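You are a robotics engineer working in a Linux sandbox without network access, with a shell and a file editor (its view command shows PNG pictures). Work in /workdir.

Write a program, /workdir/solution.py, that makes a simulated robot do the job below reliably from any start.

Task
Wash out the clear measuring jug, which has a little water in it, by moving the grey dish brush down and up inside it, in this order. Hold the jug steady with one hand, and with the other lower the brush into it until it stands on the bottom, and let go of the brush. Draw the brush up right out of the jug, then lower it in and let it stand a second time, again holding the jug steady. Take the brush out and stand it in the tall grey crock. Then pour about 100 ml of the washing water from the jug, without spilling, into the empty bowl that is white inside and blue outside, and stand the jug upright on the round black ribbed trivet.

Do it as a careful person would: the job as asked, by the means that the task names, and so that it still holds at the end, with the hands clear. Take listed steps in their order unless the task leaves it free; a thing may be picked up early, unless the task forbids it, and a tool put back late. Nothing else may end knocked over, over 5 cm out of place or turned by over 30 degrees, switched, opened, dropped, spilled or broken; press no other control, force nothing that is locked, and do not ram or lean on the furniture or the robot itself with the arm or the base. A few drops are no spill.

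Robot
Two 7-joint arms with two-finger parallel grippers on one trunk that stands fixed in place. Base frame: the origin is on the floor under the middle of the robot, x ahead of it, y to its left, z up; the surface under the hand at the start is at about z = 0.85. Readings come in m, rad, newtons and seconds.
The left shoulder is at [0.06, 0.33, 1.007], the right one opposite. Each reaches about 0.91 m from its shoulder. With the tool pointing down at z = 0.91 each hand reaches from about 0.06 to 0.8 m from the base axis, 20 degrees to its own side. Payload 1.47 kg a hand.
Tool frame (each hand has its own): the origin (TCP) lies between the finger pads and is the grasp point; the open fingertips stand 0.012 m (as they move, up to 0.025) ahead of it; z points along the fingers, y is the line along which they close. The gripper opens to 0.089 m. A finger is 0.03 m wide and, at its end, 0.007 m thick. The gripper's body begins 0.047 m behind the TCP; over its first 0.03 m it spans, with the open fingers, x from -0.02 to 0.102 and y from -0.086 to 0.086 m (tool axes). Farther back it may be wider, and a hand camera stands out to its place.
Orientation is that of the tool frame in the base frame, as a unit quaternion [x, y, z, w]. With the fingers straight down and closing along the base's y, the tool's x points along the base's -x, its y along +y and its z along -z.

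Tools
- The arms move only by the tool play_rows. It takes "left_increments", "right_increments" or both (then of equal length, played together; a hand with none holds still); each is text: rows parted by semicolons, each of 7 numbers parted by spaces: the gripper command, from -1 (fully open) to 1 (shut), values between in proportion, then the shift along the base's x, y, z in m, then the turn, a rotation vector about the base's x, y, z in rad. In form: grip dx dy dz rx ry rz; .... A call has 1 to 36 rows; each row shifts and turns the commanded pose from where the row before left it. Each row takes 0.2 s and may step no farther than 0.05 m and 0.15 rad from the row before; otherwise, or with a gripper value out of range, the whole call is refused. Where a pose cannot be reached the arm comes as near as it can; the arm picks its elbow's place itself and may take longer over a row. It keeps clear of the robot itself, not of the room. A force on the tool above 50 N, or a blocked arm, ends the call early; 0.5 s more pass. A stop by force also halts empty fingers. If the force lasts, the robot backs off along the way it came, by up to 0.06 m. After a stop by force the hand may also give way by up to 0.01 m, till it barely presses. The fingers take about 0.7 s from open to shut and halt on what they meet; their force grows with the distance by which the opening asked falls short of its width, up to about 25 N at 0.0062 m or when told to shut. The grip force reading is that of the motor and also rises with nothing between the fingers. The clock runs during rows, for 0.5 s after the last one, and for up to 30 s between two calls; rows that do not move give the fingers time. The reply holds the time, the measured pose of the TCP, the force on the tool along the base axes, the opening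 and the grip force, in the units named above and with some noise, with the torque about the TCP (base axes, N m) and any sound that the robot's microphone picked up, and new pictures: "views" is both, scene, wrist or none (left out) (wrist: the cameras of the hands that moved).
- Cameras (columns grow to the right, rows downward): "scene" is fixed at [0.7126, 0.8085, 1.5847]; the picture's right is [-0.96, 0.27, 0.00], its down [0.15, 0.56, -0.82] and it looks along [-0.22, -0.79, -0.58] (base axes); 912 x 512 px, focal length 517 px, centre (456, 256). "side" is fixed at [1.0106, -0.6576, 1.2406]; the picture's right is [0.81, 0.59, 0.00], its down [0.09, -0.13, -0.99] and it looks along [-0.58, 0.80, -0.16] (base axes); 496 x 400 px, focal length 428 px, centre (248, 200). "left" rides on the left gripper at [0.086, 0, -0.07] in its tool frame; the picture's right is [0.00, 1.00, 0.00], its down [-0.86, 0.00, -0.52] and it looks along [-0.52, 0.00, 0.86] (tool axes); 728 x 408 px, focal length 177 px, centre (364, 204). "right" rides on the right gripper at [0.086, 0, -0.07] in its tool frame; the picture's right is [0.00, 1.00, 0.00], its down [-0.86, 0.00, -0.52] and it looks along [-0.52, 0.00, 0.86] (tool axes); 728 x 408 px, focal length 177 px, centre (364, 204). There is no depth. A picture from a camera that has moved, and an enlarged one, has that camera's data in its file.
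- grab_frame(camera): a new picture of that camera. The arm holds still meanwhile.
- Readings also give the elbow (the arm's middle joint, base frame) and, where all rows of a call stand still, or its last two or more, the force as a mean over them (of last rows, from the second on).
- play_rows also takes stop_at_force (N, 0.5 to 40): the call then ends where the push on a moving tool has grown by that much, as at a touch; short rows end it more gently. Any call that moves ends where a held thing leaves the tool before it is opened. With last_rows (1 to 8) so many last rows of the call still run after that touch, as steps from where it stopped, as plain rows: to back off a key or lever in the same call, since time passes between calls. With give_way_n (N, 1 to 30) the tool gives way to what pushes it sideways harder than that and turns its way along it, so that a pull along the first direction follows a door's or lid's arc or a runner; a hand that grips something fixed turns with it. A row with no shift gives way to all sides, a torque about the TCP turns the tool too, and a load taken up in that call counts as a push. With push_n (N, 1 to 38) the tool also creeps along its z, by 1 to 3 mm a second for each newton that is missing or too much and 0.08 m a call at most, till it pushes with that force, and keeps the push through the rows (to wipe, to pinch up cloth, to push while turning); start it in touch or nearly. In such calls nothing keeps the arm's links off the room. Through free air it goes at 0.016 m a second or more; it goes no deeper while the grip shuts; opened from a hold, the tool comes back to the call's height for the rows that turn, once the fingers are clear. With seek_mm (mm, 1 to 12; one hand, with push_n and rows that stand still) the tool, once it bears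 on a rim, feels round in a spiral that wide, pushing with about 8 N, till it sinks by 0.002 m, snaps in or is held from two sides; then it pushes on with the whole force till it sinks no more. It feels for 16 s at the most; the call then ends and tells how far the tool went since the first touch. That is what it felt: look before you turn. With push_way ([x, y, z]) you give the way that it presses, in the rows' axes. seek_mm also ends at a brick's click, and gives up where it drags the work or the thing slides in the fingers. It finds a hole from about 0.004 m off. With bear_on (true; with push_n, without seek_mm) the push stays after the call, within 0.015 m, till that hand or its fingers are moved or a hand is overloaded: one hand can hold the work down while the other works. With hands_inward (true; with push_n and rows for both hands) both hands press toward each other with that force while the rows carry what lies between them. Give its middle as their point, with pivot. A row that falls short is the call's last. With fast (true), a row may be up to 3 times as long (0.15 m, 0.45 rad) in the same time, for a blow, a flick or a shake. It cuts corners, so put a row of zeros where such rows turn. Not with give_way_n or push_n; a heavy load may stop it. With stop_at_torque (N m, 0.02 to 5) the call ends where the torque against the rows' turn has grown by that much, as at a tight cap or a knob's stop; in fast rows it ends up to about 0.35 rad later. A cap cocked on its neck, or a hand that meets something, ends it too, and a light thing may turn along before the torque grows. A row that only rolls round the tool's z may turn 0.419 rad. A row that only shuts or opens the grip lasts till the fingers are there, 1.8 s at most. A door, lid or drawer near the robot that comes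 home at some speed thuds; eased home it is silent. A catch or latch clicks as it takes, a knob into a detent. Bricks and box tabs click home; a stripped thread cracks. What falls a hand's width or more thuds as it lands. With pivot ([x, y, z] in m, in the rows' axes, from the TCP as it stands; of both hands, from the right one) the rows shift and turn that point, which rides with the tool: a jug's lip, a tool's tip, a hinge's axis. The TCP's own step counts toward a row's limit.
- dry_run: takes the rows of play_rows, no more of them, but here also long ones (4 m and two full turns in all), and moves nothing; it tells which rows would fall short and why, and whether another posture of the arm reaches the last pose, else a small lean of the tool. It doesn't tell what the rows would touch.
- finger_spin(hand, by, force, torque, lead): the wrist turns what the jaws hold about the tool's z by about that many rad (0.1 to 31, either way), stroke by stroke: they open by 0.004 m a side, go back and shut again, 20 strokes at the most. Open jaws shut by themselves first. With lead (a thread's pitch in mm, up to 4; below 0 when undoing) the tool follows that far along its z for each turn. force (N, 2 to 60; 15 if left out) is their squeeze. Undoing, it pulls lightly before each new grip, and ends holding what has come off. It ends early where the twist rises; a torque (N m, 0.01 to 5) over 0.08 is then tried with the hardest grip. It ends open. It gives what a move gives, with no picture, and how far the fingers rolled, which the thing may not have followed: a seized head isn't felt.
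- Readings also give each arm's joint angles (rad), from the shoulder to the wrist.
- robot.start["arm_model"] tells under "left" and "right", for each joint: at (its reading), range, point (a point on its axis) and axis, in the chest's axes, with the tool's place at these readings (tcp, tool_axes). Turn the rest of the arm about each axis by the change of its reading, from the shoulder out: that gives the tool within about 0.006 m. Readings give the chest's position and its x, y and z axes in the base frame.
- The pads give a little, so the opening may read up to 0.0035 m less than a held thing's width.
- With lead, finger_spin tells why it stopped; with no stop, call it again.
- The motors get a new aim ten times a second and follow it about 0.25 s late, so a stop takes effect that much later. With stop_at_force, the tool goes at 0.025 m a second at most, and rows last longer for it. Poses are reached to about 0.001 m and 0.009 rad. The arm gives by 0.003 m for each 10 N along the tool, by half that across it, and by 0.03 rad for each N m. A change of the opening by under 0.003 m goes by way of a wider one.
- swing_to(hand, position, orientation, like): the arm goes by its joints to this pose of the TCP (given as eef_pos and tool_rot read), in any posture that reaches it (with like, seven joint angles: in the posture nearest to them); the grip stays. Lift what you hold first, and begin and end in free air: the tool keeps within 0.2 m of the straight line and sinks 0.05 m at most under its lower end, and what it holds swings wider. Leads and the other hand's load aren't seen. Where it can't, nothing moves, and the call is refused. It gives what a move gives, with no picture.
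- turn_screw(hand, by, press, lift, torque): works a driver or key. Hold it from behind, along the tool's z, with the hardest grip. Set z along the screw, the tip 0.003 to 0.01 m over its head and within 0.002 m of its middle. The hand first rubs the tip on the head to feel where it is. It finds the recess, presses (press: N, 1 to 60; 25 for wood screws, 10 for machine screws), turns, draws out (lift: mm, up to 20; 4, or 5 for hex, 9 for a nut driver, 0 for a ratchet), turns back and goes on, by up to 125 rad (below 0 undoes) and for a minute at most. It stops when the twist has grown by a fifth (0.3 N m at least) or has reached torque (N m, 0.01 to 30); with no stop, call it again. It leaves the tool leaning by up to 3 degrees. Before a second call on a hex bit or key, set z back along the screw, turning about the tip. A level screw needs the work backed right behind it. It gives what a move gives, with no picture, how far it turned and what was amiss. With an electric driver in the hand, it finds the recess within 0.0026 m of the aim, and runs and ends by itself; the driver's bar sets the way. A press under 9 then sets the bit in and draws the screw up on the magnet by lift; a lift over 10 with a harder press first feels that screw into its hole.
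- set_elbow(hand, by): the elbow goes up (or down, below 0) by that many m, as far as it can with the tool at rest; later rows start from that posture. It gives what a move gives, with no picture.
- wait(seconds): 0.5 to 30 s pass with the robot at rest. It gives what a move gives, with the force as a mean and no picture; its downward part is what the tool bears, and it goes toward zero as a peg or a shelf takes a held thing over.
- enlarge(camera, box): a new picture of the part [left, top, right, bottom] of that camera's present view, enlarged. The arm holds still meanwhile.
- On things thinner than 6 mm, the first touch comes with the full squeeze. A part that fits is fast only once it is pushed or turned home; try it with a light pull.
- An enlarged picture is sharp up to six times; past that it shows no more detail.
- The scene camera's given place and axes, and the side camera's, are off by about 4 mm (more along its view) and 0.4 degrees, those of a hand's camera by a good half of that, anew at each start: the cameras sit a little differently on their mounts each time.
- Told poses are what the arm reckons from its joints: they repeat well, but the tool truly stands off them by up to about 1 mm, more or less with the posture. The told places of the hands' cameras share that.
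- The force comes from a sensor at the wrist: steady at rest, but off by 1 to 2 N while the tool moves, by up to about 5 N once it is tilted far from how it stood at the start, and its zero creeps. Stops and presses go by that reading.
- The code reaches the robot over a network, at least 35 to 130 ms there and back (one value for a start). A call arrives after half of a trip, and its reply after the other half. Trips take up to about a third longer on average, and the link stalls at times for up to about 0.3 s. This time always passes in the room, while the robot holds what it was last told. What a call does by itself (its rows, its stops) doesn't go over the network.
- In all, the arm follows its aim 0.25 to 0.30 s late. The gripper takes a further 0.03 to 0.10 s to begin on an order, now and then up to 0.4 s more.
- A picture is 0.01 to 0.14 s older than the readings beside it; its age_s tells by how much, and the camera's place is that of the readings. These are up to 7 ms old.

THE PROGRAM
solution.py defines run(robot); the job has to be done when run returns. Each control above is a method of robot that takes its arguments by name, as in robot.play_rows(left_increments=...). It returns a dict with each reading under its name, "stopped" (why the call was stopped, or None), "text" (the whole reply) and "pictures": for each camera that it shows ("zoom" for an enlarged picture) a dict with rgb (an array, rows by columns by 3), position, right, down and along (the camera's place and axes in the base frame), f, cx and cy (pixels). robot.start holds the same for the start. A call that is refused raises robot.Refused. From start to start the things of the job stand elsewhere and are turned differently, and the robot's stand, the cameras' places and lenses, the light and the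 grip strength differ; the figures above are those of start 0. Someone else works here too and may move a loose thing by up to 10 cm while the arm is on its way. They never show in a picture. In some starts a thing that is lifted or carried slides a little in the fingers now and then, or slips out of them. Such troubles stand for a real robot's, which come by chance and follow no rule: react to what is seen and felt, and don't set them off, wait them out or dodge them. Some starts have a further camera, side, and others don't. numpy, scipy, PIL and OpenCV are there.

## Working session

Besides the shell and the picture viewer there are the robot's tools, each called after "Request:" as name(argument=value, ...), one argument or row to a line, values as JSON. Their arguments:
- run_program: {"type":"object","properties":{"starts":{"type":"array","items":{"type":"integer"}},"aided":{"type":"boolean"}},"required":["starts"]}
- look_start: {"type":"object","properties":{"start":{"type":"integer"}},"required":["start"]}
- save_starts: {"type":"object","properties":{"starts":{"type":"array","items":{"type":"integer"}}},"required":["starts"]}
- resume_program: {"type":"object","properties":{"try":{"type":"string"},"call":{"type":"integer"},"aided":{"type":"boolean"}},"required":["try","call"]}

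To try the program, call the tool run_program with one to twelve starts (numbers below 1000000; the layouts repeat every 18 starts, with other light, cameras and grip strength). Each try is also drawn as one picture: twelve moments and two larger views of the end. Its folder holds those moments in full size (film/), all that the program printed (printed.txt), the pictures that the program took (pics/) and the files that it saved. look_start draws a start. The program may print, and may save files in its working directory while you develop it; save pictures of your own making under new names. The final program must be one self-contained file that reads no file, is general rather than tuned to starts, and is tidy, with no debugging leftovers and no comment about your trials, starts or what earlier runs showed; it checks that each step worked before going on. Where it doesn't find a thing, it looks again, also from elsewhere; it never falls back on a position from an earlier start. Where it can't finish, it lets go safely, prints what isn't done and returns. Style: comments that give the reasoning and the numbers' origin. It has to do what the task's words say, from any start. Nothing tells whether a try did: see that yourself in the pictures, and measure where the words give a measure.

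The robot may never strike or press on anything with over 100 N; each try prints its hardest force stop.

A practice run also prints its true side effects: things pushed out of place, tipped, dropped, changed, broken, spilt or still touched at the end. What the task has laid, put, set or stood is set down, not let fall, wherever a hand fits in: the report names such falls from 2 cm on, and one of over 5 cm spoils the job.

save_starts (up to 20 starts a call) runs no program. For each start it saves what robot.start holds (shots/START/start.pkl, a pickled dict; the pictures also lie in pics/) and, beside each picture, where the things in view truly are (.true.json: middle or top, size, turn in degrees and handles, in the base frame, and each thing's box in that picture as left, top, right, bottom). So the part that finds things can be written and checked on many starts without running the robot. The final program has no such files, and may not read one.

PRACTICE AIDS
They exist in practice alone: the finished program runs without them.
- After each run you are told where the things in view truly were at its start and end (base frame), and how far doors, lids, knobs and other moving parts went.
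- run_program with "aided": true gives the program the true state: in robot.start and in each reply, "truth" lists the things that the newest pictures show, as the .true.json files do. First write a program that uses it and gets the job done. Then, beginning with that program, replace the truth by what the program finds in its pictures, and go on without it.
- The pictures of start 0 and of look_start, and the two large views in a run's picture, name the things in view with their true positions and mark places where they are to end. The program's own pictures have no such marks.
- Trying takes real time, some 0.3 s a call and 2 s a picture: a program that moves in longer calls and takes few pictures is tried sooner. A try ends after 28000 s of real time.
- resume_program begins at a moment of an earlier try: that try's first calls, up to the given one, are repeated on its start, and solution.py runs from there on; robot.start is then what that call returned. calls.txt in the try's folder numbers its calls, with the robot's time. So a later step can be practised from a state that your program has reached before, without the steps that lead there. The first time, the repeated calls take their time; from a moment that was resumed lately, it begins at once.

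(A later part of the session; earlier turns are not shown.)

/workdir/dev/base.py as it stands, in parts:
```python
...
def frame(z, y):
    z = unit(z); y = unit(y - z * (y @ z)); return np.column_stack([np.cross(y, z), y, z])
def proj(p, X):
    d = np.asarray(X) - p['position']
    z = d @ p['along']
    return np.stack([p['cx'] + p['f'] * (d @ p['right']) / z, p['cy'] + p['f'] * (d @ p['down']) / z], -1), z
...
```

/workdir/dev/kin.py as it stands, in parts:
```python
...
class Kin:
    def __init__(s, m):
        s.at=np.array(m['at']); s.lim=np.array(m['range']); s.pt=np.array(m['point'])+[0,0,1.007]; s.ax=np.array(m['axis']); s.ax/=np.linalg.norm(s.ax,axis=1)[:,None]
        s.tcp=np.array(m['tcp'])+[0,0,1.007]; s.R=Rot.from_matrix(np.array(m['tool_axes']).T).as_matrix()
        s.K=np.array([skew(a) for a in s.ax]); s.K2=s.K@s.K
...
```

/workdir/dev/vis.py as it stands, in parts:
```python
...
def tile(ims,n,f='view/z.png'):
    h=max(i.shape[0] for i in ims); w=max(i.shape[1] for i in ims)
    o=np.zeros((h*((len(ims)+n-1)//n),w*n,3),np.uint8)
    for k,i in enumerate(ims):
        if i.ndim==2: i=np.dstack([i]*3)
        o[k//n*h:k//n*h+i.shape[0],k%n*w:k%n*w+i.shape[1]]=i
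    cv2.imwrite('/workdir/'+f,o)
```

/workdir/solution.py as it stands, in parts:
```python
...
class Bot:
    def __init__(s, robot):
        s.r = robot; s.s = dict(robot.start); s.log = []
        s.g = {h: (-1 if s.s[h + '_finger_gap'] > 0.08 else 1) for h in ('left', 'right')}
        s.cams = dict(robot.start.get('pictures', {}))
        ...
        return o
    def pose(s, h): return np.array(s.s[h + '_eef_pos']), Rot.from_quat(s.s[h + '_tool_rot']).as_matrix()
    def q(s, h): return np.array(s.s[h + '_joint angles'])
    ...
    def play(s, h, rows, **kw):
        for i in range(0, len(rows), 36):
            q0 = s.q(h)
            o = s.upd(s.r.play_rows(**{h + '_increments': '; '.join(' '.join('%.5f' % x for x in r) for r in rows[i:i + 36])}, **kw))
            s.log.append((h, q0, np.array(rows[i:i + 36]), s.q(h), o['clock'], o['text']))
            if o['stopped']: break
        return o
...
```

View /workdir/view/z.png

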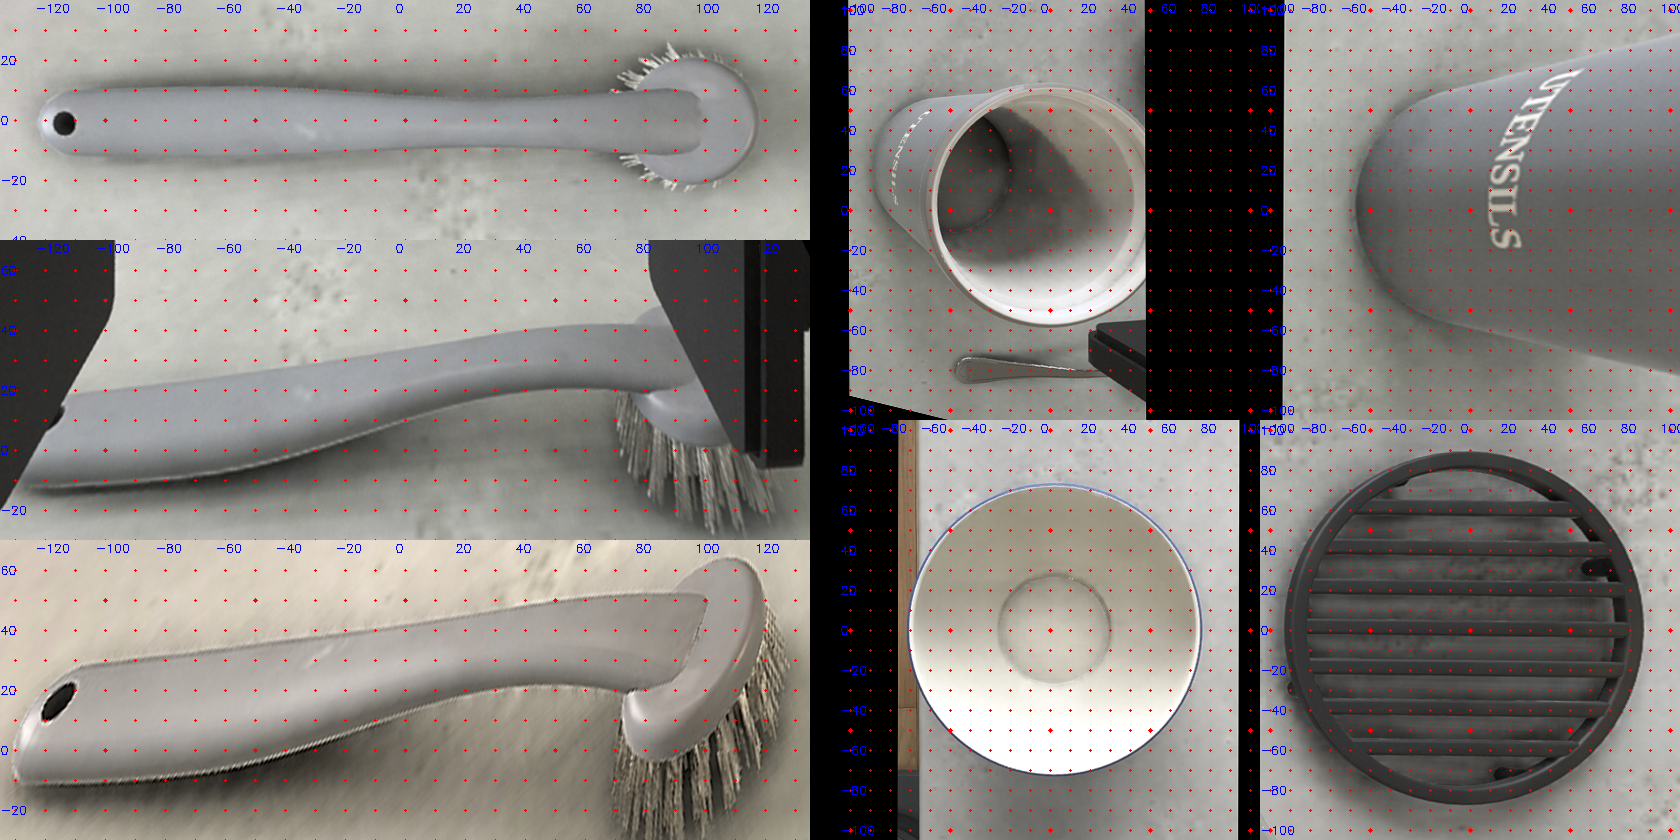

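```bash
cd /workdir
mkdir -p src && cat > src/0_head.py <<'EOF'
"""Wash the measuring jug with the dish brush, pour 100 ml off and stand the jug on the trivet.

The things are found by matching their outlines to the edges in the pictures, and are looked at
again from close by before each grasp and each placing. Every move is chosen from many
candidates by playing it through on a model of the arms. Lengths are in m, angles in rad, and a
pose is a 4 x 4 matrix in the base frame.
"""
import itertools

import cv2
import numpy as np
from scipy.spatial.transform import Rotation

X, Y, Z = np.eye(3)
DEG = np.pi / 180
TABLE = 0.85


class Trouble(Exception):
    """A step did not work; the message says what is amiss."""


# ---------------------------------------------------------------------------------------------
# Poses
# ---------------------------------------------------------------------------------------------

def norm(v):
    return np.linalg.norm(v, axis=-1)


def unit(v):
    return v / (norm(v)[..., None] + 1e-12)


def heading(angle):
    return np.stack([np.cos(angle), np.sin(angle), 0 * angle], -1)


def bearing(v):
    return np.arctan2(v[1], v[0])


def wrap(angle):
    return (angle + np.pi) % (2 * np.pi) - np.pi


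def shift(v):
    v = np.asarray(v, float)
    pose = np.tile(np.eye(4), v.shape[:-1] + (1, 1))
    pose[..., :3, 3] = v
    return pose


def turn(rotation_vector):
    pose = shift(np.zeros_like(rotation_vector))
    pose[..., :3, :3] = Rotation.from_rotvec(rotation_vector).as_matrix()
    return pose


def standing(xy, yaw=0.0, z=TABLE):
    return shift([xy[0], xy[1], z]) @ turn(Z * yaw)


def tool_pose(position, along, closing):
    pose = shift(position)
    pose[:3, :3] = np.column_stack([np.cross(closing, along), closing, along])
    return pose


def place(pose):
    return pose[..., :3, 3]


def inverse(pose):
    return np.linalg.inv(pose)


def carry(pose, points):
    """Points (n, 3) given in the frame of one pose or of many, in the base frame."""
    return points @ pose[..., :3, :3].swapaxes(-1, -2) + pose[..., None, :3, 3]


def difference(a, b):
    """The shift and the rotation vector, in base axes, that lead from pose a to pose b."""
    rotation = b[..., :3, :3] @ a[..., :3, :3].swapaxes(-1, -2)
    return place(b) - place(a), Rotation.from_matrix(rotation).as_rotvec()


def between(a, b, stride, swing):
    """Poses on the straight way from a (left out) to b, at most stride m and swing rad apart."""
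    move, rotation = difference(a, b)
    count = int(np.ceil(max(norm(move).max() / stride, norm(rotation).max() / swing, 1)))
    poses = []
    for part in np.arange(1, count + 1) / count:
        pose = turn(rotation * part) @ a
        pose[..., :3, 3] = place(a) + move * part
        poses.append(pose)
    return poses


def circle(radius, z, count):
    return heading(np.arange(count) * 2 * np.pi / count) * radius + Z * z


EOF
cat > src/2_arm.py <<'EOF'
# ---------------------------------------------------------------------------------------------
# Model of an arm
# ---------------------------------------------------------------------------------------------

FULL_GAP = 0.089

# Balls that cover the links as the pictures show them: the number of the joint that carries
# the ball, its place from the shoulder with all joints at zero (arm straight up), its radius.
LINK_BALLS = np.array([
    (1, 0, 0, -0.2, 0.07), (1, 0, 0, -0.1, 0.07), (1, 0, 0, 0, 0.075),
    (2, 0, 0.06, 0, 0.07), (2, 0, 0.05, 0.09, 0.07), (2, 0, 0, 0.17, 0.065),
    (3, 0.02, 0, 0.235, 0.065), (3, 0.052, 0.01, 0.293, 0.062),
    (4, 0.052, -0.055, 0.293, 0.06), (4, 0.005, -0.04, 0.36, 0.06), (4, -0.025, 0, 0.43, 0.055),
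    (5, -0.025, 0, 0.5, 0.055), (5, -0.025, 0.04, 0.565, 0.055), (5, -0.025, 0.055, 0.636, 0.05),
    (6, -0.025, 0, 0.636, 0.055), (6, -0.101, 0, 0.625, 0.055), (6, -0.101, 0, 0.68, 0.048),
    (7, -0.101, 0, 0.725, 0.052)])


def fingertip(gap):
    """How far the fingertips stand ahead of the TCP: they swing on links of 0.055 m, from the
    0.012 m given for the open hand to 0.025 m."""
    return np.sqrt(0.055 ** 2 - (gap / 2 - 0.009) ** 2) - 0.030


def hand_balls(gap):
    """Balls (x, y, z, radius) in the tool frame round the gripper at this opening."""
    tip, half = fingertip(gap), gap / 2
    balls = [(0.086, 0, -0.072, 0.022), (0.055, 0, -0.1, 0.018), (-0.04, 0, -0.095, 0.03)]
    for side in (-1, 1):
        balls += [(0, side * 0.018, -0.12, 0.042), (0, side * 0.022, -0.08, 0.036),
                  (0, side * (half + 0.022), tip - 0.064, 0.022),
                  (0, side * (half + 0.006), tip - 0.032, 0.016)]
        balls += [(x, side * (half + 0.003), tip - 0.008, 0.009) for x in (-0.008, 0.008)]
    return np.array(balls)


class Arm:
    """Kinematics from robot.start["arm_model"], for many postures at once."""

    def __init__(self, model, chest):
        self.low, self.high = np.array(model["range"]).T
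        # The arm is stretched at 0.4 rad of the elbow; the controller does not bend it further.
        self.low[3] = 0.55
        self.points = np.array(model["point"]) + chest
        self.axes = unit(np.array(model["axis"]))
        self.tool = shift(np.array(model["tcp"]) + chest)
        self.tool[:3, :3] = Rotation.from_matrix(np.array(model["tool_axes"]).T).as_matrix()
        _, self.tool, self.points, self.axes = self.links(-np.array(model["at"]))
        self.shoulder = self.points[0]

    def links(self, q):
        """How each link has moved from its zero, the tool's pose, the joints' places and axes."""
        moved, frames = np.eye(4), []
        for angle, point, axis in zip(np.moveaxis(q, -1, 0), self.points, self.axes):
            twist = np.zeros((4, 4))
            twist[:3, :3] = np.cross(np.eye(3), axis)
            twist[:3, 3] = np.cross(point, axis)
            angle = np.asarray(angle)[..., None, None]
            moved = moved @ (np.eye(4) + np.sin(angle) * twist
                             + (1 - np.cos(angle)) * (twist @ twist))
            frames.append(moved)
        frames = np.stack(frames, -3)
        points = np.einsum("...kij,kj->...ki", frames[..., :3, :3], self.points) + place(frames)
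        axes = np.einsum("...kij,kj->...ki", frames[..., :3, :3], self.axes)
        return frames, moved @ self.tool, points, axes

    def step(self, q, goal, damping=1e-5):
        """The least change of the joints that leads to the goal, which is how the robot itself
        follows rows, and the distance that was left."""
        _, tool, points, axes = self.links(q)
        r = goal[..., :3, :3] @ tool[..., :3, :3].swapaxes(-1, -2)
        sine = (r[..., [2, 0, 1], [1, 2, 0]] - r[..., [1, 2, 0], [2, 0, 1]]) / 2
        angle = np.arctan2(norm(sine), (np.einsum("...ii", r) - 1) / 2)
        error = np.concatenate([place(goal) - place(tool), unit(sine) * angle[..., None]], -1)
        rates = np.concatenate([np.cross(axes, place(tool)[..., None, :] - points), axes], -1)
        square = rates.swapaxes(-1, -2) @ rates + damping * np.eye(6)
        return (rates @ np.linalg.solve(square, error[..., None]))[..., 0], norm(error)

    def solve(self, q, goal):
        """Postures that reach the goals from the guesses q, and which of them are usable."""
        for damping in np.geomspace(0.05, 1e-5, 18):
            change, error = self.step(q, goal, damping)
            q = q + change / np.maximum(1, norm(change))[..., None]
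        middle = (self.low + self.high) / 2
        q = middle + wrap(q - middle)
        return q, (error < 0.002) & (self.slack(q) > 0)

    def slack(self, q):
        """How far the joint nearest to its end stands from it."""
        return np.minimum(q - self.low, self.high - q).min(-1)

    def link_balls(self, q):
        """The middles of the links' balls, and the tool's pose."""
        frames, tool, _, _ = self.links(q)
        frames = frames[..., LINK_BALLS[:, 0].astype(int) - 1, :, :]
        at_zero = LINK_BALLS[:, 1:4] + self.shoulder
        return np.einsum("...kij,kj->...ki", frames[..., :3, :3], at_zero) + place(frames), tool


EOF
cat > dev/ov.py <<'EOF'
import sys; sys.path.insert(0,'/workdir/dev')
from vis import *
exec(open('src/0_head.py').read()+open('src/2_arm.py').read())
ims=[]
for s,c in ((7,'scene'),(4,'scene'),(14,'scene'),(12,'scene')):
    d=pickle.load(open(f'shots/{s}/start.pkl','rb')); p=d['pictures'][c]; im=p['rgb'][:,:,::-1].copy()
    for h,col in (('left',(0,0,255)),('right',(0,160,0))):
        a=Arm(d['arm_model'][h],np.array(d['chest position'])); C,tool=a.link_balls(np.array(d[h+'_joint angles'])); hb=hand_balls(0.089)
        C=np.vstack([C,carry(tool,hb[:,:3])]); R=np.r_[LINK_BALLS[:,4],hb[:,3]]
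        m=np.zeros(im.shape[:2],np.uint8); S=unit(np.random.randn(500,3))
        for cc,r in zip(C,R): cv2.fillConvexPoly(m,cv2.convexHull(proj(p,cc+S*r)[0].astype(np.int32)),255)
        cv2.drawContours(im,cv2.findContours(m,cv2.RETR_LIST,cv2.CHAIN_APPROX_NONE)[0],-1,col,1)
    for z in np.arange(0.74,1.6,0.1):
        uv,dd=proj(p,np.array([0.0,0,z])); cv2.circle(im,tuple(uv.astype(int)),int(0.025*p['f']/dd),(255,255,0),1)
    ims.append(im[:,400:] if s in(7,14) else im[:,:512])
tile(ims,2)
EOF
python3 dev/ov.py
```

```text
(no output)
```

View /workdir/view/z.png

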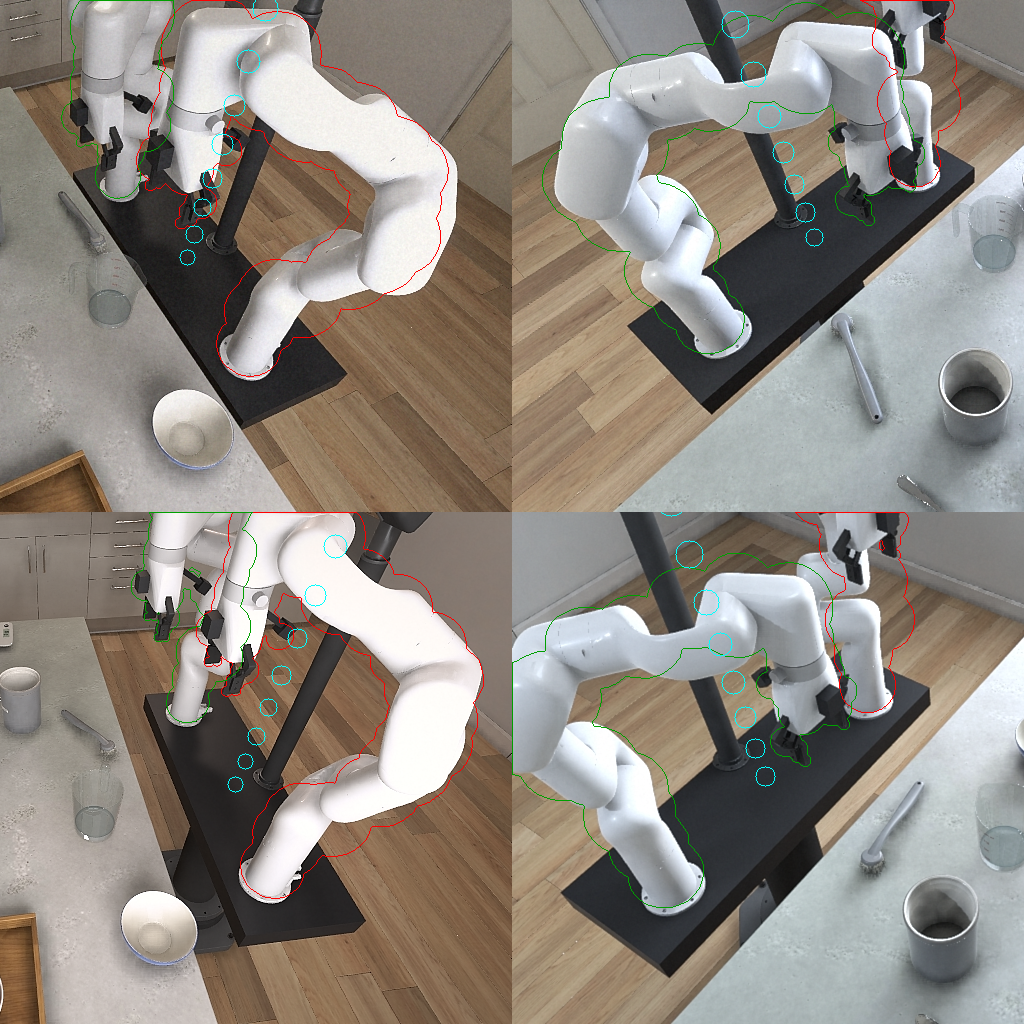

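```bash
cd /workdir && python3 - <<'EOF'
s=open('src/2_arm.py').read()
a=s.index('LINK_BALLS = '); b=s.index('def fingertip')
s=s[:a]+'''LINK_BALLS = np.array([
    (1, 0, 0, -0.18, 0.065), (1, 0, 0, -0.09, 0.065), (1, 0, 0, 0, 0.068),
    (2, 0, 0.065, 0, 0.06), (2, 0, 0.05, 0.09, 0.06), (2, 0, 0, 0.16, 0.06),
    (3, 0.02, 0, 0.23, 0.06), (3, 0.052, 0, 0.293, 0.06),
    (4, 0.052, 0.06, 0.293, 0.056), (4, 0, 0.045, 0.35, 0.058), (4, -0.025, 0, 0.41, 0.055),
    (5, -0.025, 0, 0.49, 0.055), (5, -0.025, -0.04, 0.56, 0.05), (5, -0.025, -0.055, 0.63, 0.048),
    (6, -0.025, 0, 0.636, 0.05), (6, -0.101, 0, 0.63, 0.052), (6, -0.101, 0, 0.68, 0.047),
    (7, -0.101, 0, 0.725, 0.052)])


'''+s[b:]
open('src/2_arm.py','w').write(s)
EOF
sed -i 's/np.array(\[0.0,0,z\])/np.array([-0.08,0,z])/' dev/ov.py; python3 dev/ov.py
```

```text
(no output)
```

View /workdir/view/z.png

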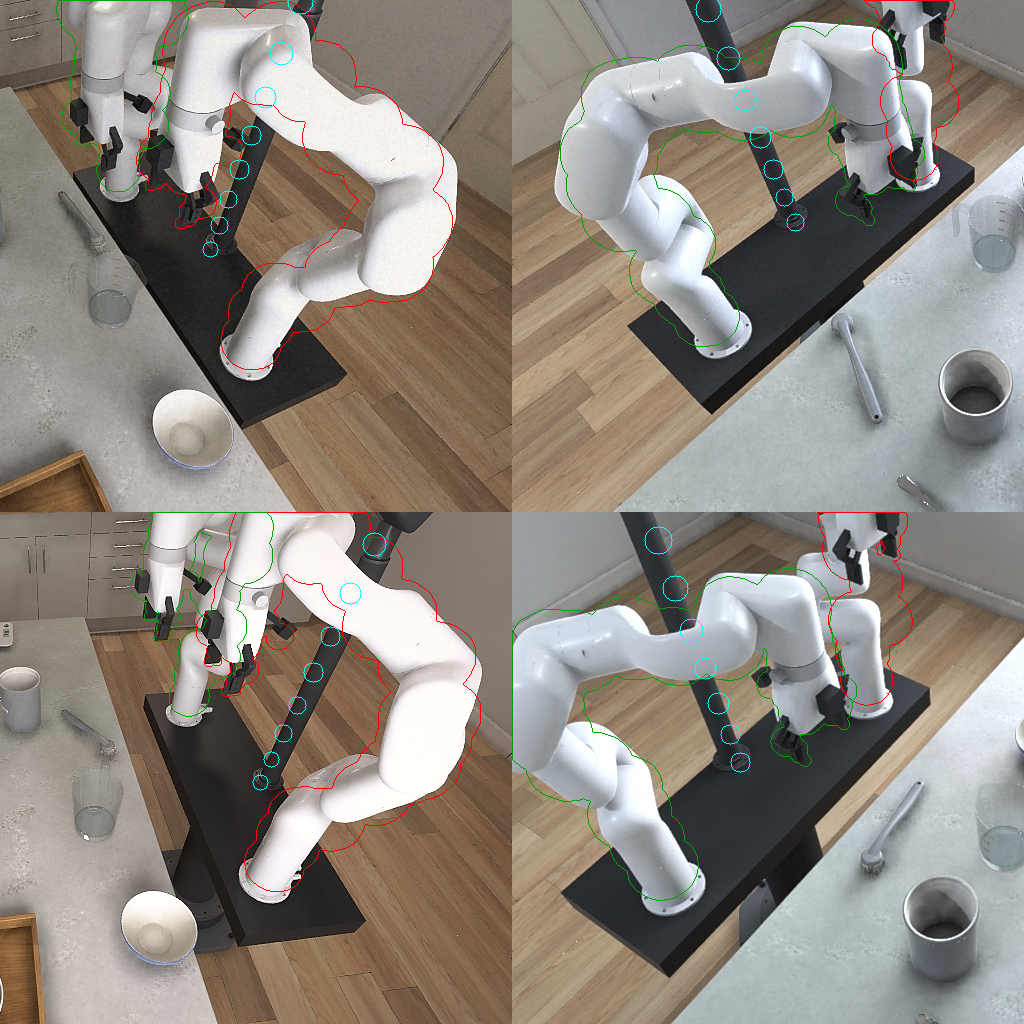

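```bash
cd /workdir && sed -i 's/(4, 0.052, 0.06, 0.293, 0.056)/(4, 0.052, 0.07, 0.293, 0.058)/' src/2_arm.py && cat > src/1_things.py <<'EOF'
# ---------------------------------------------------------------------------------------------
# The things' shapes, measured on enlarged pictures. A thing's frame has its origin on the
# counter under its middle and z up; x points to the jug's handle and to the brush's head.
# ---------------------------------------------------------------------------------------------

JUG_HEIGHT, JUG_RIM, JUG_FOOT = 0.145, 0.060, 0.0495
JUG_LIP = np.array([-0.072, 0, JUG_HEIGHT])
HANDLE_REACH = 0.095
CROCK_HEIGHT, CROCK_RIM = 0.160, 0.060
BOWL_HEIGHT, BOWL_RIM = 0.068, 0.074
TRIVET_HEIGHT, TRIVET_RIM = 0.018, 0.089

# The hollows that the brush stands in: height and inner radius of the floor, then of the rim.
HOLLOWS = {"jug": (0.003, 0.047, JUG_HEIGHT, 0.0575), "crock": (0.008, 0.052, CROCK_HEIGHT, 0.054)}

# Upright cylinders that hold each standing thing: x in its frame, radius, height.
COLUMNS = {
    "jug": [(0, JUG_RIM, JUG_HEIGHT), (-0.055, 0.017, JUG_HEIGHT), (0.07, 0.013, 0.137),
            (0.088, 0.013, 0.137)],
    "crock": [(0, CROCK_RIM, CROCK_HEIGHT)],
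    "bowl": [(0, BOWL_RIM, BOWL_HEIGHT)],
    "trivet": [(0, TRIVET_RIM, TRIVET_HEIGHT)]}

# Sections of the brush's handle: x, height of the middle, half width, half thickness.
BRUSH_SECTIONS = np.array([
    (-0.115, 0.0065, 0.0108, 0.0065), (-0.09, 0.008, 0.0118, 0.0075), (-0.06, 0.011, 0.012, 0.008),
    (-0.03, 0.016, 0.011, 0.0075), (0, 0.023, 0.009, 0.006), (0.03, 0.029, 0.008, 0.005),
    (0.06, 0.032, 0.009, 0.005), (0.08, 0.0315, 0.01, 0.005)])
BRUSH_HEAD = shift([0.096, 0, 0.028]) @ turn(Y * -14 * DEG)
HEAD_RADIUS = 0.021
BRUSH_HOLE = np.array([-0.117, 0, 0.011])
# The crock hides all but the last 0.075 m of the handle; a 0.03 m finger fits in the middle.
BRUSH_GRIP = -0.092


def brush_section(x):
    return [np.interp(x, BRUSH_SECTIONS[:, 0], BRUSH_SECTIONS[:, k]) for k in (1, 2, 3)]


def brush_spine(x):
    return np.stack([x, 0 * x, brush_section(x)[0]], -1)


def brush_skin():
    """Points on the surface of the head with its bristles, and of the handle."""
    head = carry(BRUSH_HEAD, np.vstack([circle(HEAD_RADIUS, 0.005, 16), circle(0.025, -0.023, 16)]))
    rings = []
    for x in np.arange(-0.12, 0.08, 0.003):
        z, width, thickness = brush_section(x)
        rings.append(circle(1, 0, 12)[:, [2, 0, 1]] * [0, width, thickness] + [x, 0, z])
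    return head, np.vstack(rings)


HEAD_SKIN, HANDLE_SKIN = brush_skin()

# Balls (x, y, z, radius) round the things that are carried.
LOAD_BALLS = {
    "brush": np.vstack([np.c_[brush_spine(np.arange(-0.113, 0.08, 0.022)), np.full(9, 0.014)],
                        [0.098, 0, 0.018, 0.03]]),
    "jug": np.vstack([np.c_[circle(r - 0.012, z, 10), np.full(10, 0.015)]
                      for r, z in ((JUG_FOOT, 0.012), (0.055, 0.072), (JUG_RIM, 0.133))]
                     + [[*JUG_LIP, 0.003], [HANDLE_REACH, 0, 0.037, 0.012]])}

# The brush as it hangs: the middle of the head at the origin, the grip straight above it, and
# its back towards +x.
HEAD_MIDDLE = HEAD_SKIN.mean(0)
HANGING = inverse(tool_pose(HEAD_MIDDLE, unit(brush_spine(np.array(BRUSH_GRIP)) - HEAD_MIDDLE), Y))


def leaning_brush(hollow, roll):
    """The brush at rest in a hollow, leaning towards +x with its back rolled away from that side:
    the head on the floor and at the far wall, the handle at the near rim, each with 2 mm of air,
    so that it has nowhere to fall when it is let go."""
    floor, low_radius, top, top_radius = HOLLOWS[hollow]

    def room(points):
        radius = np.interp(points[:, 2], [floor, top], [low_radius, top_radius]) - 0.002
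        return np.sqrt(np.maximum(radius ** 2 - points[:, 1] ** 2, 0))

    for lean in np.arange(45, 0, -0.5) * DEG:
        pose = turn(Y * lean) @ turn(Z * roll) @ HANGING
        pose[2, 3] += floor + 0.002 - carry(pose, HEAD_SKIN)[:, 2].min()
        head = carry(pose, HEAD_SKIN)
        pose[0, 3] -= (head[:, 0] + room(head)).min()
        handle = carry(pose, HANDLE_SKIN)
        if (room(handle) > handle[:, 0])[handle[:, 2] < top].all():
            break
    return pose


def brush_grasp(slant, depth):
    """The tool in the brush's frame, slanted towards the head, with the handle's middle that far
    ahead of the TCP. The camera is on the tail's side, from where it sees the head."""
    along = X * np.sin(slant) - Z * np.cos(slant)
    return tool_pose(brush_spine(np.array(BRUSH_GRIP)) - along * depth, along, Y)


def handle_grasp(pitch, side=1):
    """The tool in the jug's frame, pointing at the jug and down by pitch, with the pads on the
    edges of the handle. With side 1 the camera is on top and looks into the jug."""
    along = -X * np.cos(pitch) - Z * np.sin(pitch)
    # A steep hand has to take the handle higher up, or its body would sit on the bend.
    steep = np.clip((pitch - 45 * DEG) / (45 * DEG), 0, 1)
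    middle = np.array([HANDLE_REACH - 0.003 * steep, 0, 0.1 + 0.015 * steep])
    return tool_pose(middle - along * 0.006, along, Y * side)


def rim_grasp(where, lean, side):
    """The tool in the jug's frame, pinching the wall from above and leaning along the rim."""
    along = Y * np.sin(lean) - Z * np.cos(lean)
    taper = np.arctan2(JUG_RIM - JUG_FOOT, JUG_HEIGHT)
    return (turn(Z * where) @ shift([JUG_RIM - 0.002, 0, JUG_HEIGHT]) @ turn(Y * taper)
            @ tool_pose(-Z * 0.009 - along * 0.008, along, X * side))


def backed(pose, distance):
    return pose @ shift(-Z * distance)


EOF
cat > src/3_hand.py <<'EOF'
# ---------------------------------------------------------------------------------------------
# Planning and moving
# ---------------------------------------------------------------------------------------------

# The longest shift and turn of a row (the robot allows 0.05 m and 0.15 rad).
BRISK, STEADY, GENTLE = (0.04, 0.13), (0.028, 0.09), (0.01, 0.05)
HAND_BALLS = len(hand_balls(0))
IS_FINGER = hand_balls(0)[:, 3] < 0.017


def distances(a, b):
    """Between each of the points a (..., n, 3) and each of the points b (..., m, 3)."""
    square = ((a * a).sum(-1)[..., None] + (b * b).sum(-1)[..., None, :]
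              - 2 * a @ b.swapaxes(-1, -2))
    return np.sqrt(np.maximum(square, 0))


class Hand:
    """One arm with its gripper: its readings, the choice of its moves, and the moves."""

    def __init__(self, robot, name, readings, things):
        self.robot, self.name, self.readings, self.things = robot, name, readings, things
        self.arm = Arm(readings["arm_model"][name], np.array(readings["chest position"]))
        self.other = None
        self.command = -1.0
        self.load = None        # the name of the thing that is carried
        self.hold = np.eye(4)   # its pose in the tool frame
        self.random = np.random.default_rng(0)

    @property
    def pose(self):
        pose = shift(self.readings[self.name + "_eef_pos"])
        pose[:3, :3] = Rotation.from_quat(self.readings[self.name + "_tool_rot"]).as_matrix()
        return pose

    @property
    def q(self):
        return np.array(self.readings[self.name + "_joint angles"])

    @property
    def gap(self):
        return self.readings[self.name + "_finger_gap"]

    def balls(self, with_load=True):
        """Balls (x, y, z, radius) round the whole arm as it stands."""
        local = self.tool_balls(self.gap, with_load)
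        return np.vstack([np.c_[self.arm.link_balls(self.q)[0], LINK_BALLS[:, 4]],
                          np.c_[carry(self.pose, local[:, :3]), local[:, 3]]])

    def tool_balls(self, gap, with_load):
        balls = hand_balls(gap)
        if self.load and with_load:
            load = LOAD_BALLS[self.load]
            balls = np.vstack([balls, np.c_[carry(self.hold, load[:, :3]), load[:, 3]]])
        return balls

    def spare(self, middles, radii, near=(), touching=None):
        """The room that balls have beyond their safety margin; below 0 they are too close. The
        things named in near get no margin, and the balls marked as touching may meet them."""
        x, y, z = np.moveaxis(middles, -1, 0)
        # Things that are no part of the job are not searched for. Those among the job's things
        # are low (dishes, cutlery, a tray); tall ones (tins, cartons) stand behind them.
        back = max(pose[0, 3] for pose in self.things.values()) + 0.13 if self.things else 0
        gaps = {"counter": z - TABLE - (0 if "counter" in near else 0.06),
                "back": np.maximum(back - x, z - TABLE - 0.22),
                "pole": np.hypot(x + 0.1, y) - 0.06}
        for name, pose in self.things.items():
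            if name in (self.load, self.other.load):
                continue
            if name == "brush":
                balls = LOAD_BALLS[name]
                gaps[name] = (distances(middles, carry(pose, balls[:, :3])) - balls[:, 3]).min(-1)
                continue
            gaps[name] = np.inf
            for offset, radius, height in COLUMNS[name]:
                foot = carry(pose, X[None] * offset)[0]
                out, up = np.hypot(x - foot[0], y - foot[1]) - radius, z - foot[2] - height
                gap = np.where((out > 0) & (up > 0), np.hypot(out, up), np.maximum(out, up))
                gaps[name] = np.minimum(gaps[name], gap)
        other = self.other.balls()
        gaps["other arm"] = (distances(middles, other[:, :3]) - other[:, 3]).min(-1)
        least = np.inf
        for name, gap in gaps.items():
            if name in near:
                # Room towards what the hand works on is scarce by nature: it counts fourfold.
                gap = np.where(touching, np.inf, 4 * (gap - radii))
            else:
                gap = gap - radii - 0.012
            least = np.minimum(least, gap.min(-1))
        return least

    def tool_spare(self, tool, gap, with_load, near=()):
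        balls = self.tool_balls(gap, with_load)
        touching = np.r_[IS_FINGER, np.ones(len(balls) - HAND_BALLS, bool)]
        return self.spare(carry(tool, balls[:, :3]), balls[:, 3], near, touching)

    def arm_spare(self, q, with_load):
        """The same for the links, and for the wrist, hand and load towards their own arm."""
        middles, tool = self.arm.link_balls(q)
        radii = LINK_BALLS[:, 4]
        balls = self.tool_balls(FULL_GAP, with_load)
        balls = balls[balls[:, 3] > 0.01]
        ends = np.concatenate([middles[..., 13:, :], carry(tool, balls[:, :3])], -2)
        gaps = (distances(ends, middles[..., :12, :]) - radii[:12]
                - np.r_[radii[13:], balls[:, 3]][:, None])
        own = np.minimum(gaps[..., :7].min((-1, -2)), 3 * gaps[..., 5:, 7:].min((-1, -2)))
        return np.minimum(own, self.spare(middles[..., 5:, :], radii[5:] + 0.01))

    def choose(self, ways, costs, gaps, near=(), carried=99, start=None):
        """The best of several ways (lists of tool poses, joined by straight lines), as its index
        and the posture to begin it in. gaps gives the opening on the way to each pose; the load
        is carried up to the pose of that number. With start, only that posture is tried."""
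        ways, costs = np.array(ways), np.array(costs, float)
        alive, spare = np.arange(len(ways)), np.full(len(ways), np.inf)
        for k, gap in enumerate(gaps):
            alive = alive[self.tool_spare(ways[alive, k], gap, k <= carried, near) > 0] \
                if k or start is None else alive
        if not len(alive):
            return None
        path = [(0, ways[alive, 0])] if start is None else []
        for k in range(1, len(gaps)):
            path += [(k, p) for p in between(ways[alive, k - 1], ways[alive, k], 0.03, 0.12)]
        spare = np.min([self.tool_spare(p, gaps[k], k <= carried, near) for k, p in path], 0)
        which = np.flatnonzero(spare > 0)
        if start is None:
            which = np.repeat(which, int(np.clip(2400 // max(len(which), 1), 10, 120)))
            q, usable = self.arm.solve(self.guesses(len(which)), ways[alive[which], 0])
            q, which = q[usable], which[usable]
        else:
            q = np.tile(start, (len(which), 1))
        first, spare = q, spare[which]
        slack, effort = np.full(len(q), np.inf), np.zeros(len(q))
        for k, poses in path:
            if not len(q):
                return None
            change = self.arm.step(q, poses[which])[0]
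            rest, error = self.arm.step(q + change, poses[which])
            q = q + change + rest
            effort = effort + norm(change) ** 2
            slack = np.minimum(slack, self.arm.slack(q))
            spare = np.minimum(spare, self.arm_spare(q, k <= carried))
            # A big change of the joints for one small step marks a singular posture.
            good = (spare > 0) & (slack > 0.04) & (error < 0.03) & (norm(change) < 0.6)
            q, first, which, spare, slack, effort = (
                a[good] for a in (q, first, which, spare, slack, effort))
        if not len(q):
            return None
        total = (costs[alive[which]] + 2 * np.exp(-spare / 0.015) + 2 * np.exp(-slack / 0.2)
                 + 0.3 * effort + 0.12 * norm(first - self.q))
        best = np.argmin(total)
        return alive[which[best]], first[best], total[best]

    def guesses(self, count):
        """Postures to solve from: some like the present one, the others with the elbow up."""
        q = self.random.uniform([-2, -1.3, -1.3, 0.9, -2.5, -0.5, -3],
                                [2, 0.7, 1.3, 2.4, 2.5, 2.4, 3], (count, 7))
        q[::4] = self.q + self.random.normal(0, 0.3, q[::4].shape)
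        return q

    def route(self, goal):
        """Postures between which the arm can go straight by its joints, ending with the goal."""
        start = self.q

        def spare(q):
            tool = self.arm.links(q)[1]
            room = np.minimum(self.tool_spare(tool, self.gap, True), self.arm_spare(q, True))
            if self.load == "jug":
                room = np.where((tool @ self.hold)[..., 2, 2] > np.cos(15 * DEG), room, -1)
            return room

        def clear(a, b, count):
            q = a[:, None] + (b - a)[:, None] * np.linspace(0, 1, count)[:, None]
            # The way keeps 0.02 m more than the margin, except close to ends that have less.
            need = np.minimum(0.02, np.minimum(ends[0] + 0.05 * norm(q - start),
                                               ends[1] + 0.05 * norm(q - goal)))
            return (spare(q) > need).all(1)

        ends = spare(np.array([start, goal])) - 0.004
        if clear(start[None], goal[None], 60)[0]:
            return [goal]
        for spread, parts in itertools.product((0.3, 0.6, 1.0, 1.5), ([0.5], [0.1, 0.9])):
            vias = (start + (goal - start) * np.array(parts)[:, None]
                    + self.random.normal(0, spread, (250, len(parts), 7)))
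            vias = np.clip(vias, self.arm.low + 0.15, self.arm.high - 0.15)
            routes = np.concatenate([np.tile(start, (250, 1, 1)), vias,
                                     np.tile(goal, (250, 1, 1))], 1)
            routes = routes[np.argsort(norm(np.diff(routes, axis=1)).sum(1))]
            for count, keep in ((8, 250), (50, 20)):
                routes = routes[:keep]
                for k in range(len(parts) + 1):
                    routes = routes[clear(routes[:, k], routes[:, k + 1], count)]
            if len(routes):
                return list(routes[0, 1:])
        raise Trouble(f"there is no free way for the {self.name} arm")

    def travel(self, goal):
        """Go to a posture through free air."""
        todo = self.route(goal)
        while todo:
            tools = self.arm.links(np.linspace(self.q, todo[0], 15))[1]
            line = np.linspace(place(tools[0]), place(tools[-1]), 15)
            # swing_to takes the straight way by the joints only while the tool keeps within
            # 0.2 m of the straight line and sinks less than 0.05 m: longer ways are halved.
            if (norm(place(tools) - line).max() > 0.14
                    or tools[:, 2, 3].min() < line[:, 2].min() - 0.03):
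                todo.insert(0, (self.q + todo[0]) / 2)
                continue
            q = todo.pop(0)
            self.note(self.robot.swing_to(
                hand=self.name, position=place(tools[-1]).tolist(), like=q.tolist(),
                orientation=Rotation.from_matrix(tools[-1, :3, :3]).as_quat().tolist()))
            if np.abs(self.q - q).max() > 0.3:
                raise Trouble(f"the {self.name} arm did not take the posture asked for")

    def note(self, reply):
        self.readings.update(reply)
        if reply["stopped"]:
            raise Trouble(reply["stopped"])
        return reply

    def play(self, rows, **options):
        for k in range(0, len(rows), 36):
            text = "; ".join(" ".join(f"{value:.5f}" for value in (self.command, *row))
                             for row in rows[k:k + 36])
            self.note(self.robot.play_rows(**{self.name + "_increments": text}, **options))

    def move(self, *legs, **options):
        """Go in straight lines; each leg is a pose and a pace."""
        poses = [self.pose]
        for goal, pace in legs:
            poses += between(poses[-1], goal, *pace)
        self.play([np.concatenate(difference(a, b)) for a, b in zip(poses, poses[1:])], **options)
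        move, rotation = difference(self.pose, poses[-1])
        if norm(move) > 0.008 or norm(rotation) > 0.05:
            raise Trouble(f"the {self.name} hand fell short of its goal")

    def set_gap(self, gap):
        self.command = 1 - 2 * gap / FULL_GAP
        self.play(np.zeros((2, 6)))


EOF
cat > dev/aid.py <<'EOF'
import pickle, time
np.set_printoptions(precision=3, suppress=True, linewidth=200)
def true_poses(truth):
    out = {}
    for t in truth:
        n = [k for k in ('jug', 'brush', 'crock', 'bowl', 'trivet') if k in t['name']]
        if not n: continue
        n = n[0]; c = np.array(t.get('centre', t.get('top'))); yaw = t['yaw'] * DEG
        if n == 'jug': c = c - 0.0145 * heading(np.array(yaw))
        out[n] = standing(c, yaw)
    return out
def extra(o):
    return [l for l in o['text'].split('\n') if not l.startswith(('left_', 'right_', 'chest', 'clock', 'left joints allow', 'right joints allow'))]
CAMP = np.array([0.086, 0, -0.07]); CAMR = np.array([[0, 1, 0], [-0.856, 0, -0.517], [-0.517, 0, 0.856]]).T
class Rig:
    def __init__(s, robot):
        s.r = robot; s.readings = dict(robot.start); s.things = true_poses(robot.start['truth']); s.pics = {}
        s.L = Hand(robot, 'left', s.readings, s.things); s.R = Hand(robot, 'right', s.readings, s.things)
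        s.L.other, s.R.other = s.R, s.L
        s.cams = robot.start['pictures']
    def zoom(s, tag, c, P, rad):
        if c in ('left', 'right'):
            T = (s.L if c == 'left' else s.R).pose; A = T[:3, :3] @ CAMR
            p = dict(position=carry(T, CAMP[None])[0], right=A[:, 0], down=A[:, 1], along=A[:, 2], f=177.1, cx=364, cy=204)
        else: p = s.cams[c]
        d = P - p['position']; z = d @ p['along']; u = p['cx'] + p['f'] * (d @ p['right']) / z; v = p['cy'] + p['f'] * (d @ p['down']) / z; r = rad * p['f'] / z
        box = np.clip([u - r, v - r, u + r, v + r], 0, [2 * p['cx'], 2 * p['cy']] * 2).astype(int).tolist()
        try: s.pics[tag] = s.r.enlarge(camera=c, box=box)['pictures']['zoom']
        except s.r.Refused as e: print('refused', e); return
        s.stamp(tag)
    def stamp(s, tag):
        s.pics[tag]['readings'] = {k: v for k, v in s.readings.items() if k not in ('pictures', 'text')}
    def grab(s, tag, c):
        o = s.r.grab_frame(camera=c); s.pics[tag] = o['pictures'][c]; s.readings['truth'] = o['truth']; s.stamp(tag)
    def tr(s, n):
        t = [t for t in s.readings['truth'] if n in t['name']]
        return {k: t[0][k] for k in ('centre', 'yaw', 'tilt', 'foot_top_z', 'handles')} if t else None
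    def go(s, h, ways, costs, gaps, **kw):
        t = time.process_time()
        res = h.choose(ways, costs, gaps, **kw)
        if res is None: print('NO PLAN'); return None
        c = s.readings['clock']
        if kw.get('start') is None: h.travel(res[1])
        print('plan', h.name, res, 'cpu %.1f' % (time.process_time() - t), 'got', h.q, c, s.readings['clock'])
        return res[0]
EOF
cat > dev/e2.py <<'EOF'
def run(robot):
    g = Rig(robot)
    try: work(robot, g)
    finally: pickle.dump(g.pics, open('e.pkl', 'wb'))
def work(robot, g):
    L, R, T = g.L, g.R, g.things
    a = 30 * DEG
    G = brush_grasp(a, 0); low = fingertip(0.022) * np.cos(a) + 0.015 * np.sin(a)
    G = backed(G, (low + 0.001 - G[2, 3]) / np.cos(a))
    P = T['brush'] @ G
    w = [shift(Z * 0.12) @ P, P, shift(Z * 0.2) @ P]
    g.go(R, [w], [0], [0.06, 0.06, 0.02], near=('brush', 'counter'))
    R.set_gap(0.055); g.grab('hover', 'right')
    R.move((shift(Z * 0.02) @ P, BRISK), (P, GENTLE)); print(g.readings['right_wrist_force'])
    R.set_gap(0); print('gap', R.gap, g.readings['right_wrist_force'], g.readings['right_finger_force'], g.readings['clock'], g.tr('brush'))
    R.load, R.hold = 'brush', inverse(R.pose) @ T['brush']
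    R.move((w[2], STEADY)); g.grab('lifted', 'right')
    def rep(tag):
        B = R.pose @ R.hold
        print(tag, 'gap', R.gap, 'F', g.readings['right_wrist_force'], 'model', carry(B, np.array([[0, 0, 0.0195], [-0.065, 0, 0.013]])).ravel(), 'tilt %.0f' % (np.arccos(B[2, 2]) / DEG), g.tr('brush'), extra(g.readings))
    rep('lifted')
    H = T['jug'] @ handle_grasp(45 * DEG)
    w = [backed(H, 0.08), H]
    g.go(L, [w], [0], [0.089, 0.089], near=('jug',))
    g.grab('jughover', 'left')
    L.move((H, GENTLE)); L.set_gap(0); print('gap', L.gap, g.readings['left_wrist_force'], g.readings['left_finger_force'], g.tr('jug'))
    g.grab('jugheld', 'left')
    for roll in (180, 90, -90, 0, 135):
        rest = leaning_brush('jug', roll * DEG); ways = []
        for az in np.arange(0, 360, 15) * DEG:
            J = standing(place(T['jug']), az); Gi = inverse(R.hold)
            up = lambda z: J @ shift(Z * z) @ turn(Z * roll * DEG) @ HANGING @ Gi
            ways.append([up(0.22), up(0.07), J @ rest @ Gi, backed(J @ rest @ Gi, 0.06)])
        k = g.go(R, ways, [0] * len(ways), [0.02, 0.02, 0.02, 0.089], near=('jug', 'counter'), carried=2)
        if k is None: continue
        w = ways[k]; print('ROLL', roll, 'az', k * 15)
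        g.grab(f'above{roll}', 'right'); rep('above')
        R.move((w[1], STEADY), (w[2], GENTLE)); rep('down')
        R.set_gap(0.089); rep('open'); keep = R.hold
        R.move((w[3], STEADY)); R.note(robot.wait(seconds=1.5)); g.grab(f'rest{roll}', 'right'); print('rest', g.tr('brush'))
        g.zoom(f'scene{roll}', 'scene', place(T['jug']) + Z * 0.12, 0.16); g.grab(f'left{roll}', 'left')
        R.move((backed(w[2], -0.012), GENTLE)); R.set_gap(0); R.hold = shift(-Z * 0.012) @ keep if roll == 180 else keep
        if roll != 180:
            R.set_gap(0.05); R.move((w[2], GENTLE)); R.set_gap(0)
        rep('regrasp')
        d = keep @ inverse(R.hold)
        R.move((w[1] @ d, GENTLE), (w[0] @ d, STEADY)); rep('out')
EOF
cat src/[0-3]*.py dev/aid.py dev/e2.py > solution.py
```

```text
(no output)
```

Request:
run_program(
  starts=[9],
  aided=true,
)

```text
start 9: the program crashed; ended at 95 s after 60 calls; force stops 0; side effects: dish brush is still touched; measuring jug is still touched; picture: runs/004_start9/film.png
truly, at the start (base frame, m): measuring jug middle [0.515, 0.103, 0.922], turned 101.0 degrees; dish brush middle [0.366, -0.139, 0.87], turned -78.0 degrees; utensil crock middle [0.575, -0.159, 0.93], turned -58.0 degrees; cereal bowl middle [0.373, 0.457, 0.884], turned -20.0 degrees; trivet top [0.751, 0.239, 0.868], turned 121.0 degrees
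truly, at the end (base frame, m): measuring jug middle [0.514, 0.103, 0.923], turned 101.0 degrees; dish brush middle [0.486, 0.086, 0.962], turned 5.0 degrees; utensil crock middle [0.575, -0.159, 0.93], turned -58.0 degrees; cereal bowl middle [0.373, 0.457, 0.884], turned -20.0 degrees; trivet top [0.751, 0.239, 0.868], turned 121.0 degrees; trivet middle [0.751, 0.239, 0.859], turned 121.0 degrees; wooden bowl middle [0.83, -0.05, 0.882], turned -90.0 degrees
29]]} []
plan right (np.int64(19), array([-0.685,  0.463,  1.949,  1.724, -1.456,  1.104,  1.278]), np.float64(0.7297611785190512)) cpu 0.7 got [-0.696  0.445  1.946  1.721 -1.435  1.087  1.272] 64.1 68.0
ROLL -90 az 285
above gap 0.0203 F [2.2, -0.7, -1.3] model [0.512 0.087 1.168 0.515 0.088 1.233] tilt 93 {'centre': [0.509, 0.089, 1.163], 'yaw': -12.0, 'tilt': 96, 'foot_top_z': [1.036, 1.291], 'handles': [[0.507, 0.088, 1.229]]} []
down gap 0.0203 F [2.4, -2.1, 5.4] model [0.521 0.061 0.973 0.531 0.03  1.029] tilt 94 {'centre': [0.518, 0.065, 0.97], 'yaw': 89.0, 'tilt': 74, 'foot_top_z': [0.844, 1.095], 'handles': [[0.524, 0.032, 1.026]]} []
open gap 0.0886 F [2.1, -1.0, -0.3] model [0.522 0.061 0.973 0.531 0.03  1.029] tilt 94 {'centre': [0.518, 0.054, 0.959], 'yaw': 99.0, 'tilt': 108, 'foot_top_z': [0.836, 1.081], 'handles': [[0.528, 0.023, 1.016]]} []
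rest {'centre': [0.518, 0.054, 0.959], 'yaw': 99.0, 'tilt': 108, 'foot_top_z': [0.836, 1.081], 'handles': [[0.528, 0.023, 1.016]]}
regrasp gap 0.0245 F [2.7, -2.0, 0.5] model [0.52  0.06  0.968 0.53  0.03  1.025] tilt 93 {'centre': [0.517, 0.057, 0.961], 'yaw': 99.0, 'tilt': 107, 'foot_top_z': [0.837, 1.085], 'handles': [[0.526, 0.03, 1.019]]} []
out gap 0.0234 F [2.6, -0.4, -1.4] model [0.511 0.087 1.168 0.514 0.087 1.234] tilt 93 {'centre': [0.509, 0.083, 1.163], 'yaw': 59.0, 'tilt': 94, 'foot_top_z': [1.037, 1.29], 'handles': [[0.511, 0.084, 1.229]]} []
plan right (np.int64(12), array([-0.287,  0.444,  1.701,  1.558, -1.531,  1.442,  1.428]), np.float64(0.603571546082752)) cpu 0.3 got [-0.307  0.391  1.667  1.562 -1.478  1.391  1.429] 89.0 90.6
ROLL 0 az 180
above gap 0.0234 F [2.0, -0.5, -1.2] model [0.512 0.088 1.168 0.514 0.088 1.233] tilt 93 {'centre': [0.509, 0.086, 1.163], 'yaw': 41.0, 'tilt': 94, 'foot_top_z': [1.037, 1.289], 'handles': [[0.51, 0.087, 1.228]]} []
Traceback (most recent call last):
  File "solution.py", line 611, in run
    try: work(robot, g)
         ~~~~^^^^^^^^^^
  File "solution.py", line 646, in work
    R.move((w[1], STEADY), (w[2], GENTLE)); rep('down')
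    ~~~~~~^^^^^^^^^^^^^^^^^^^^^^^^^^^^^^^^
  File "solution.py", line 557, in move
    raise Trouble(f"the {self.name} hand fell short of its goal")
<run_path>.Trouble: the right hand fell short of its goal
```

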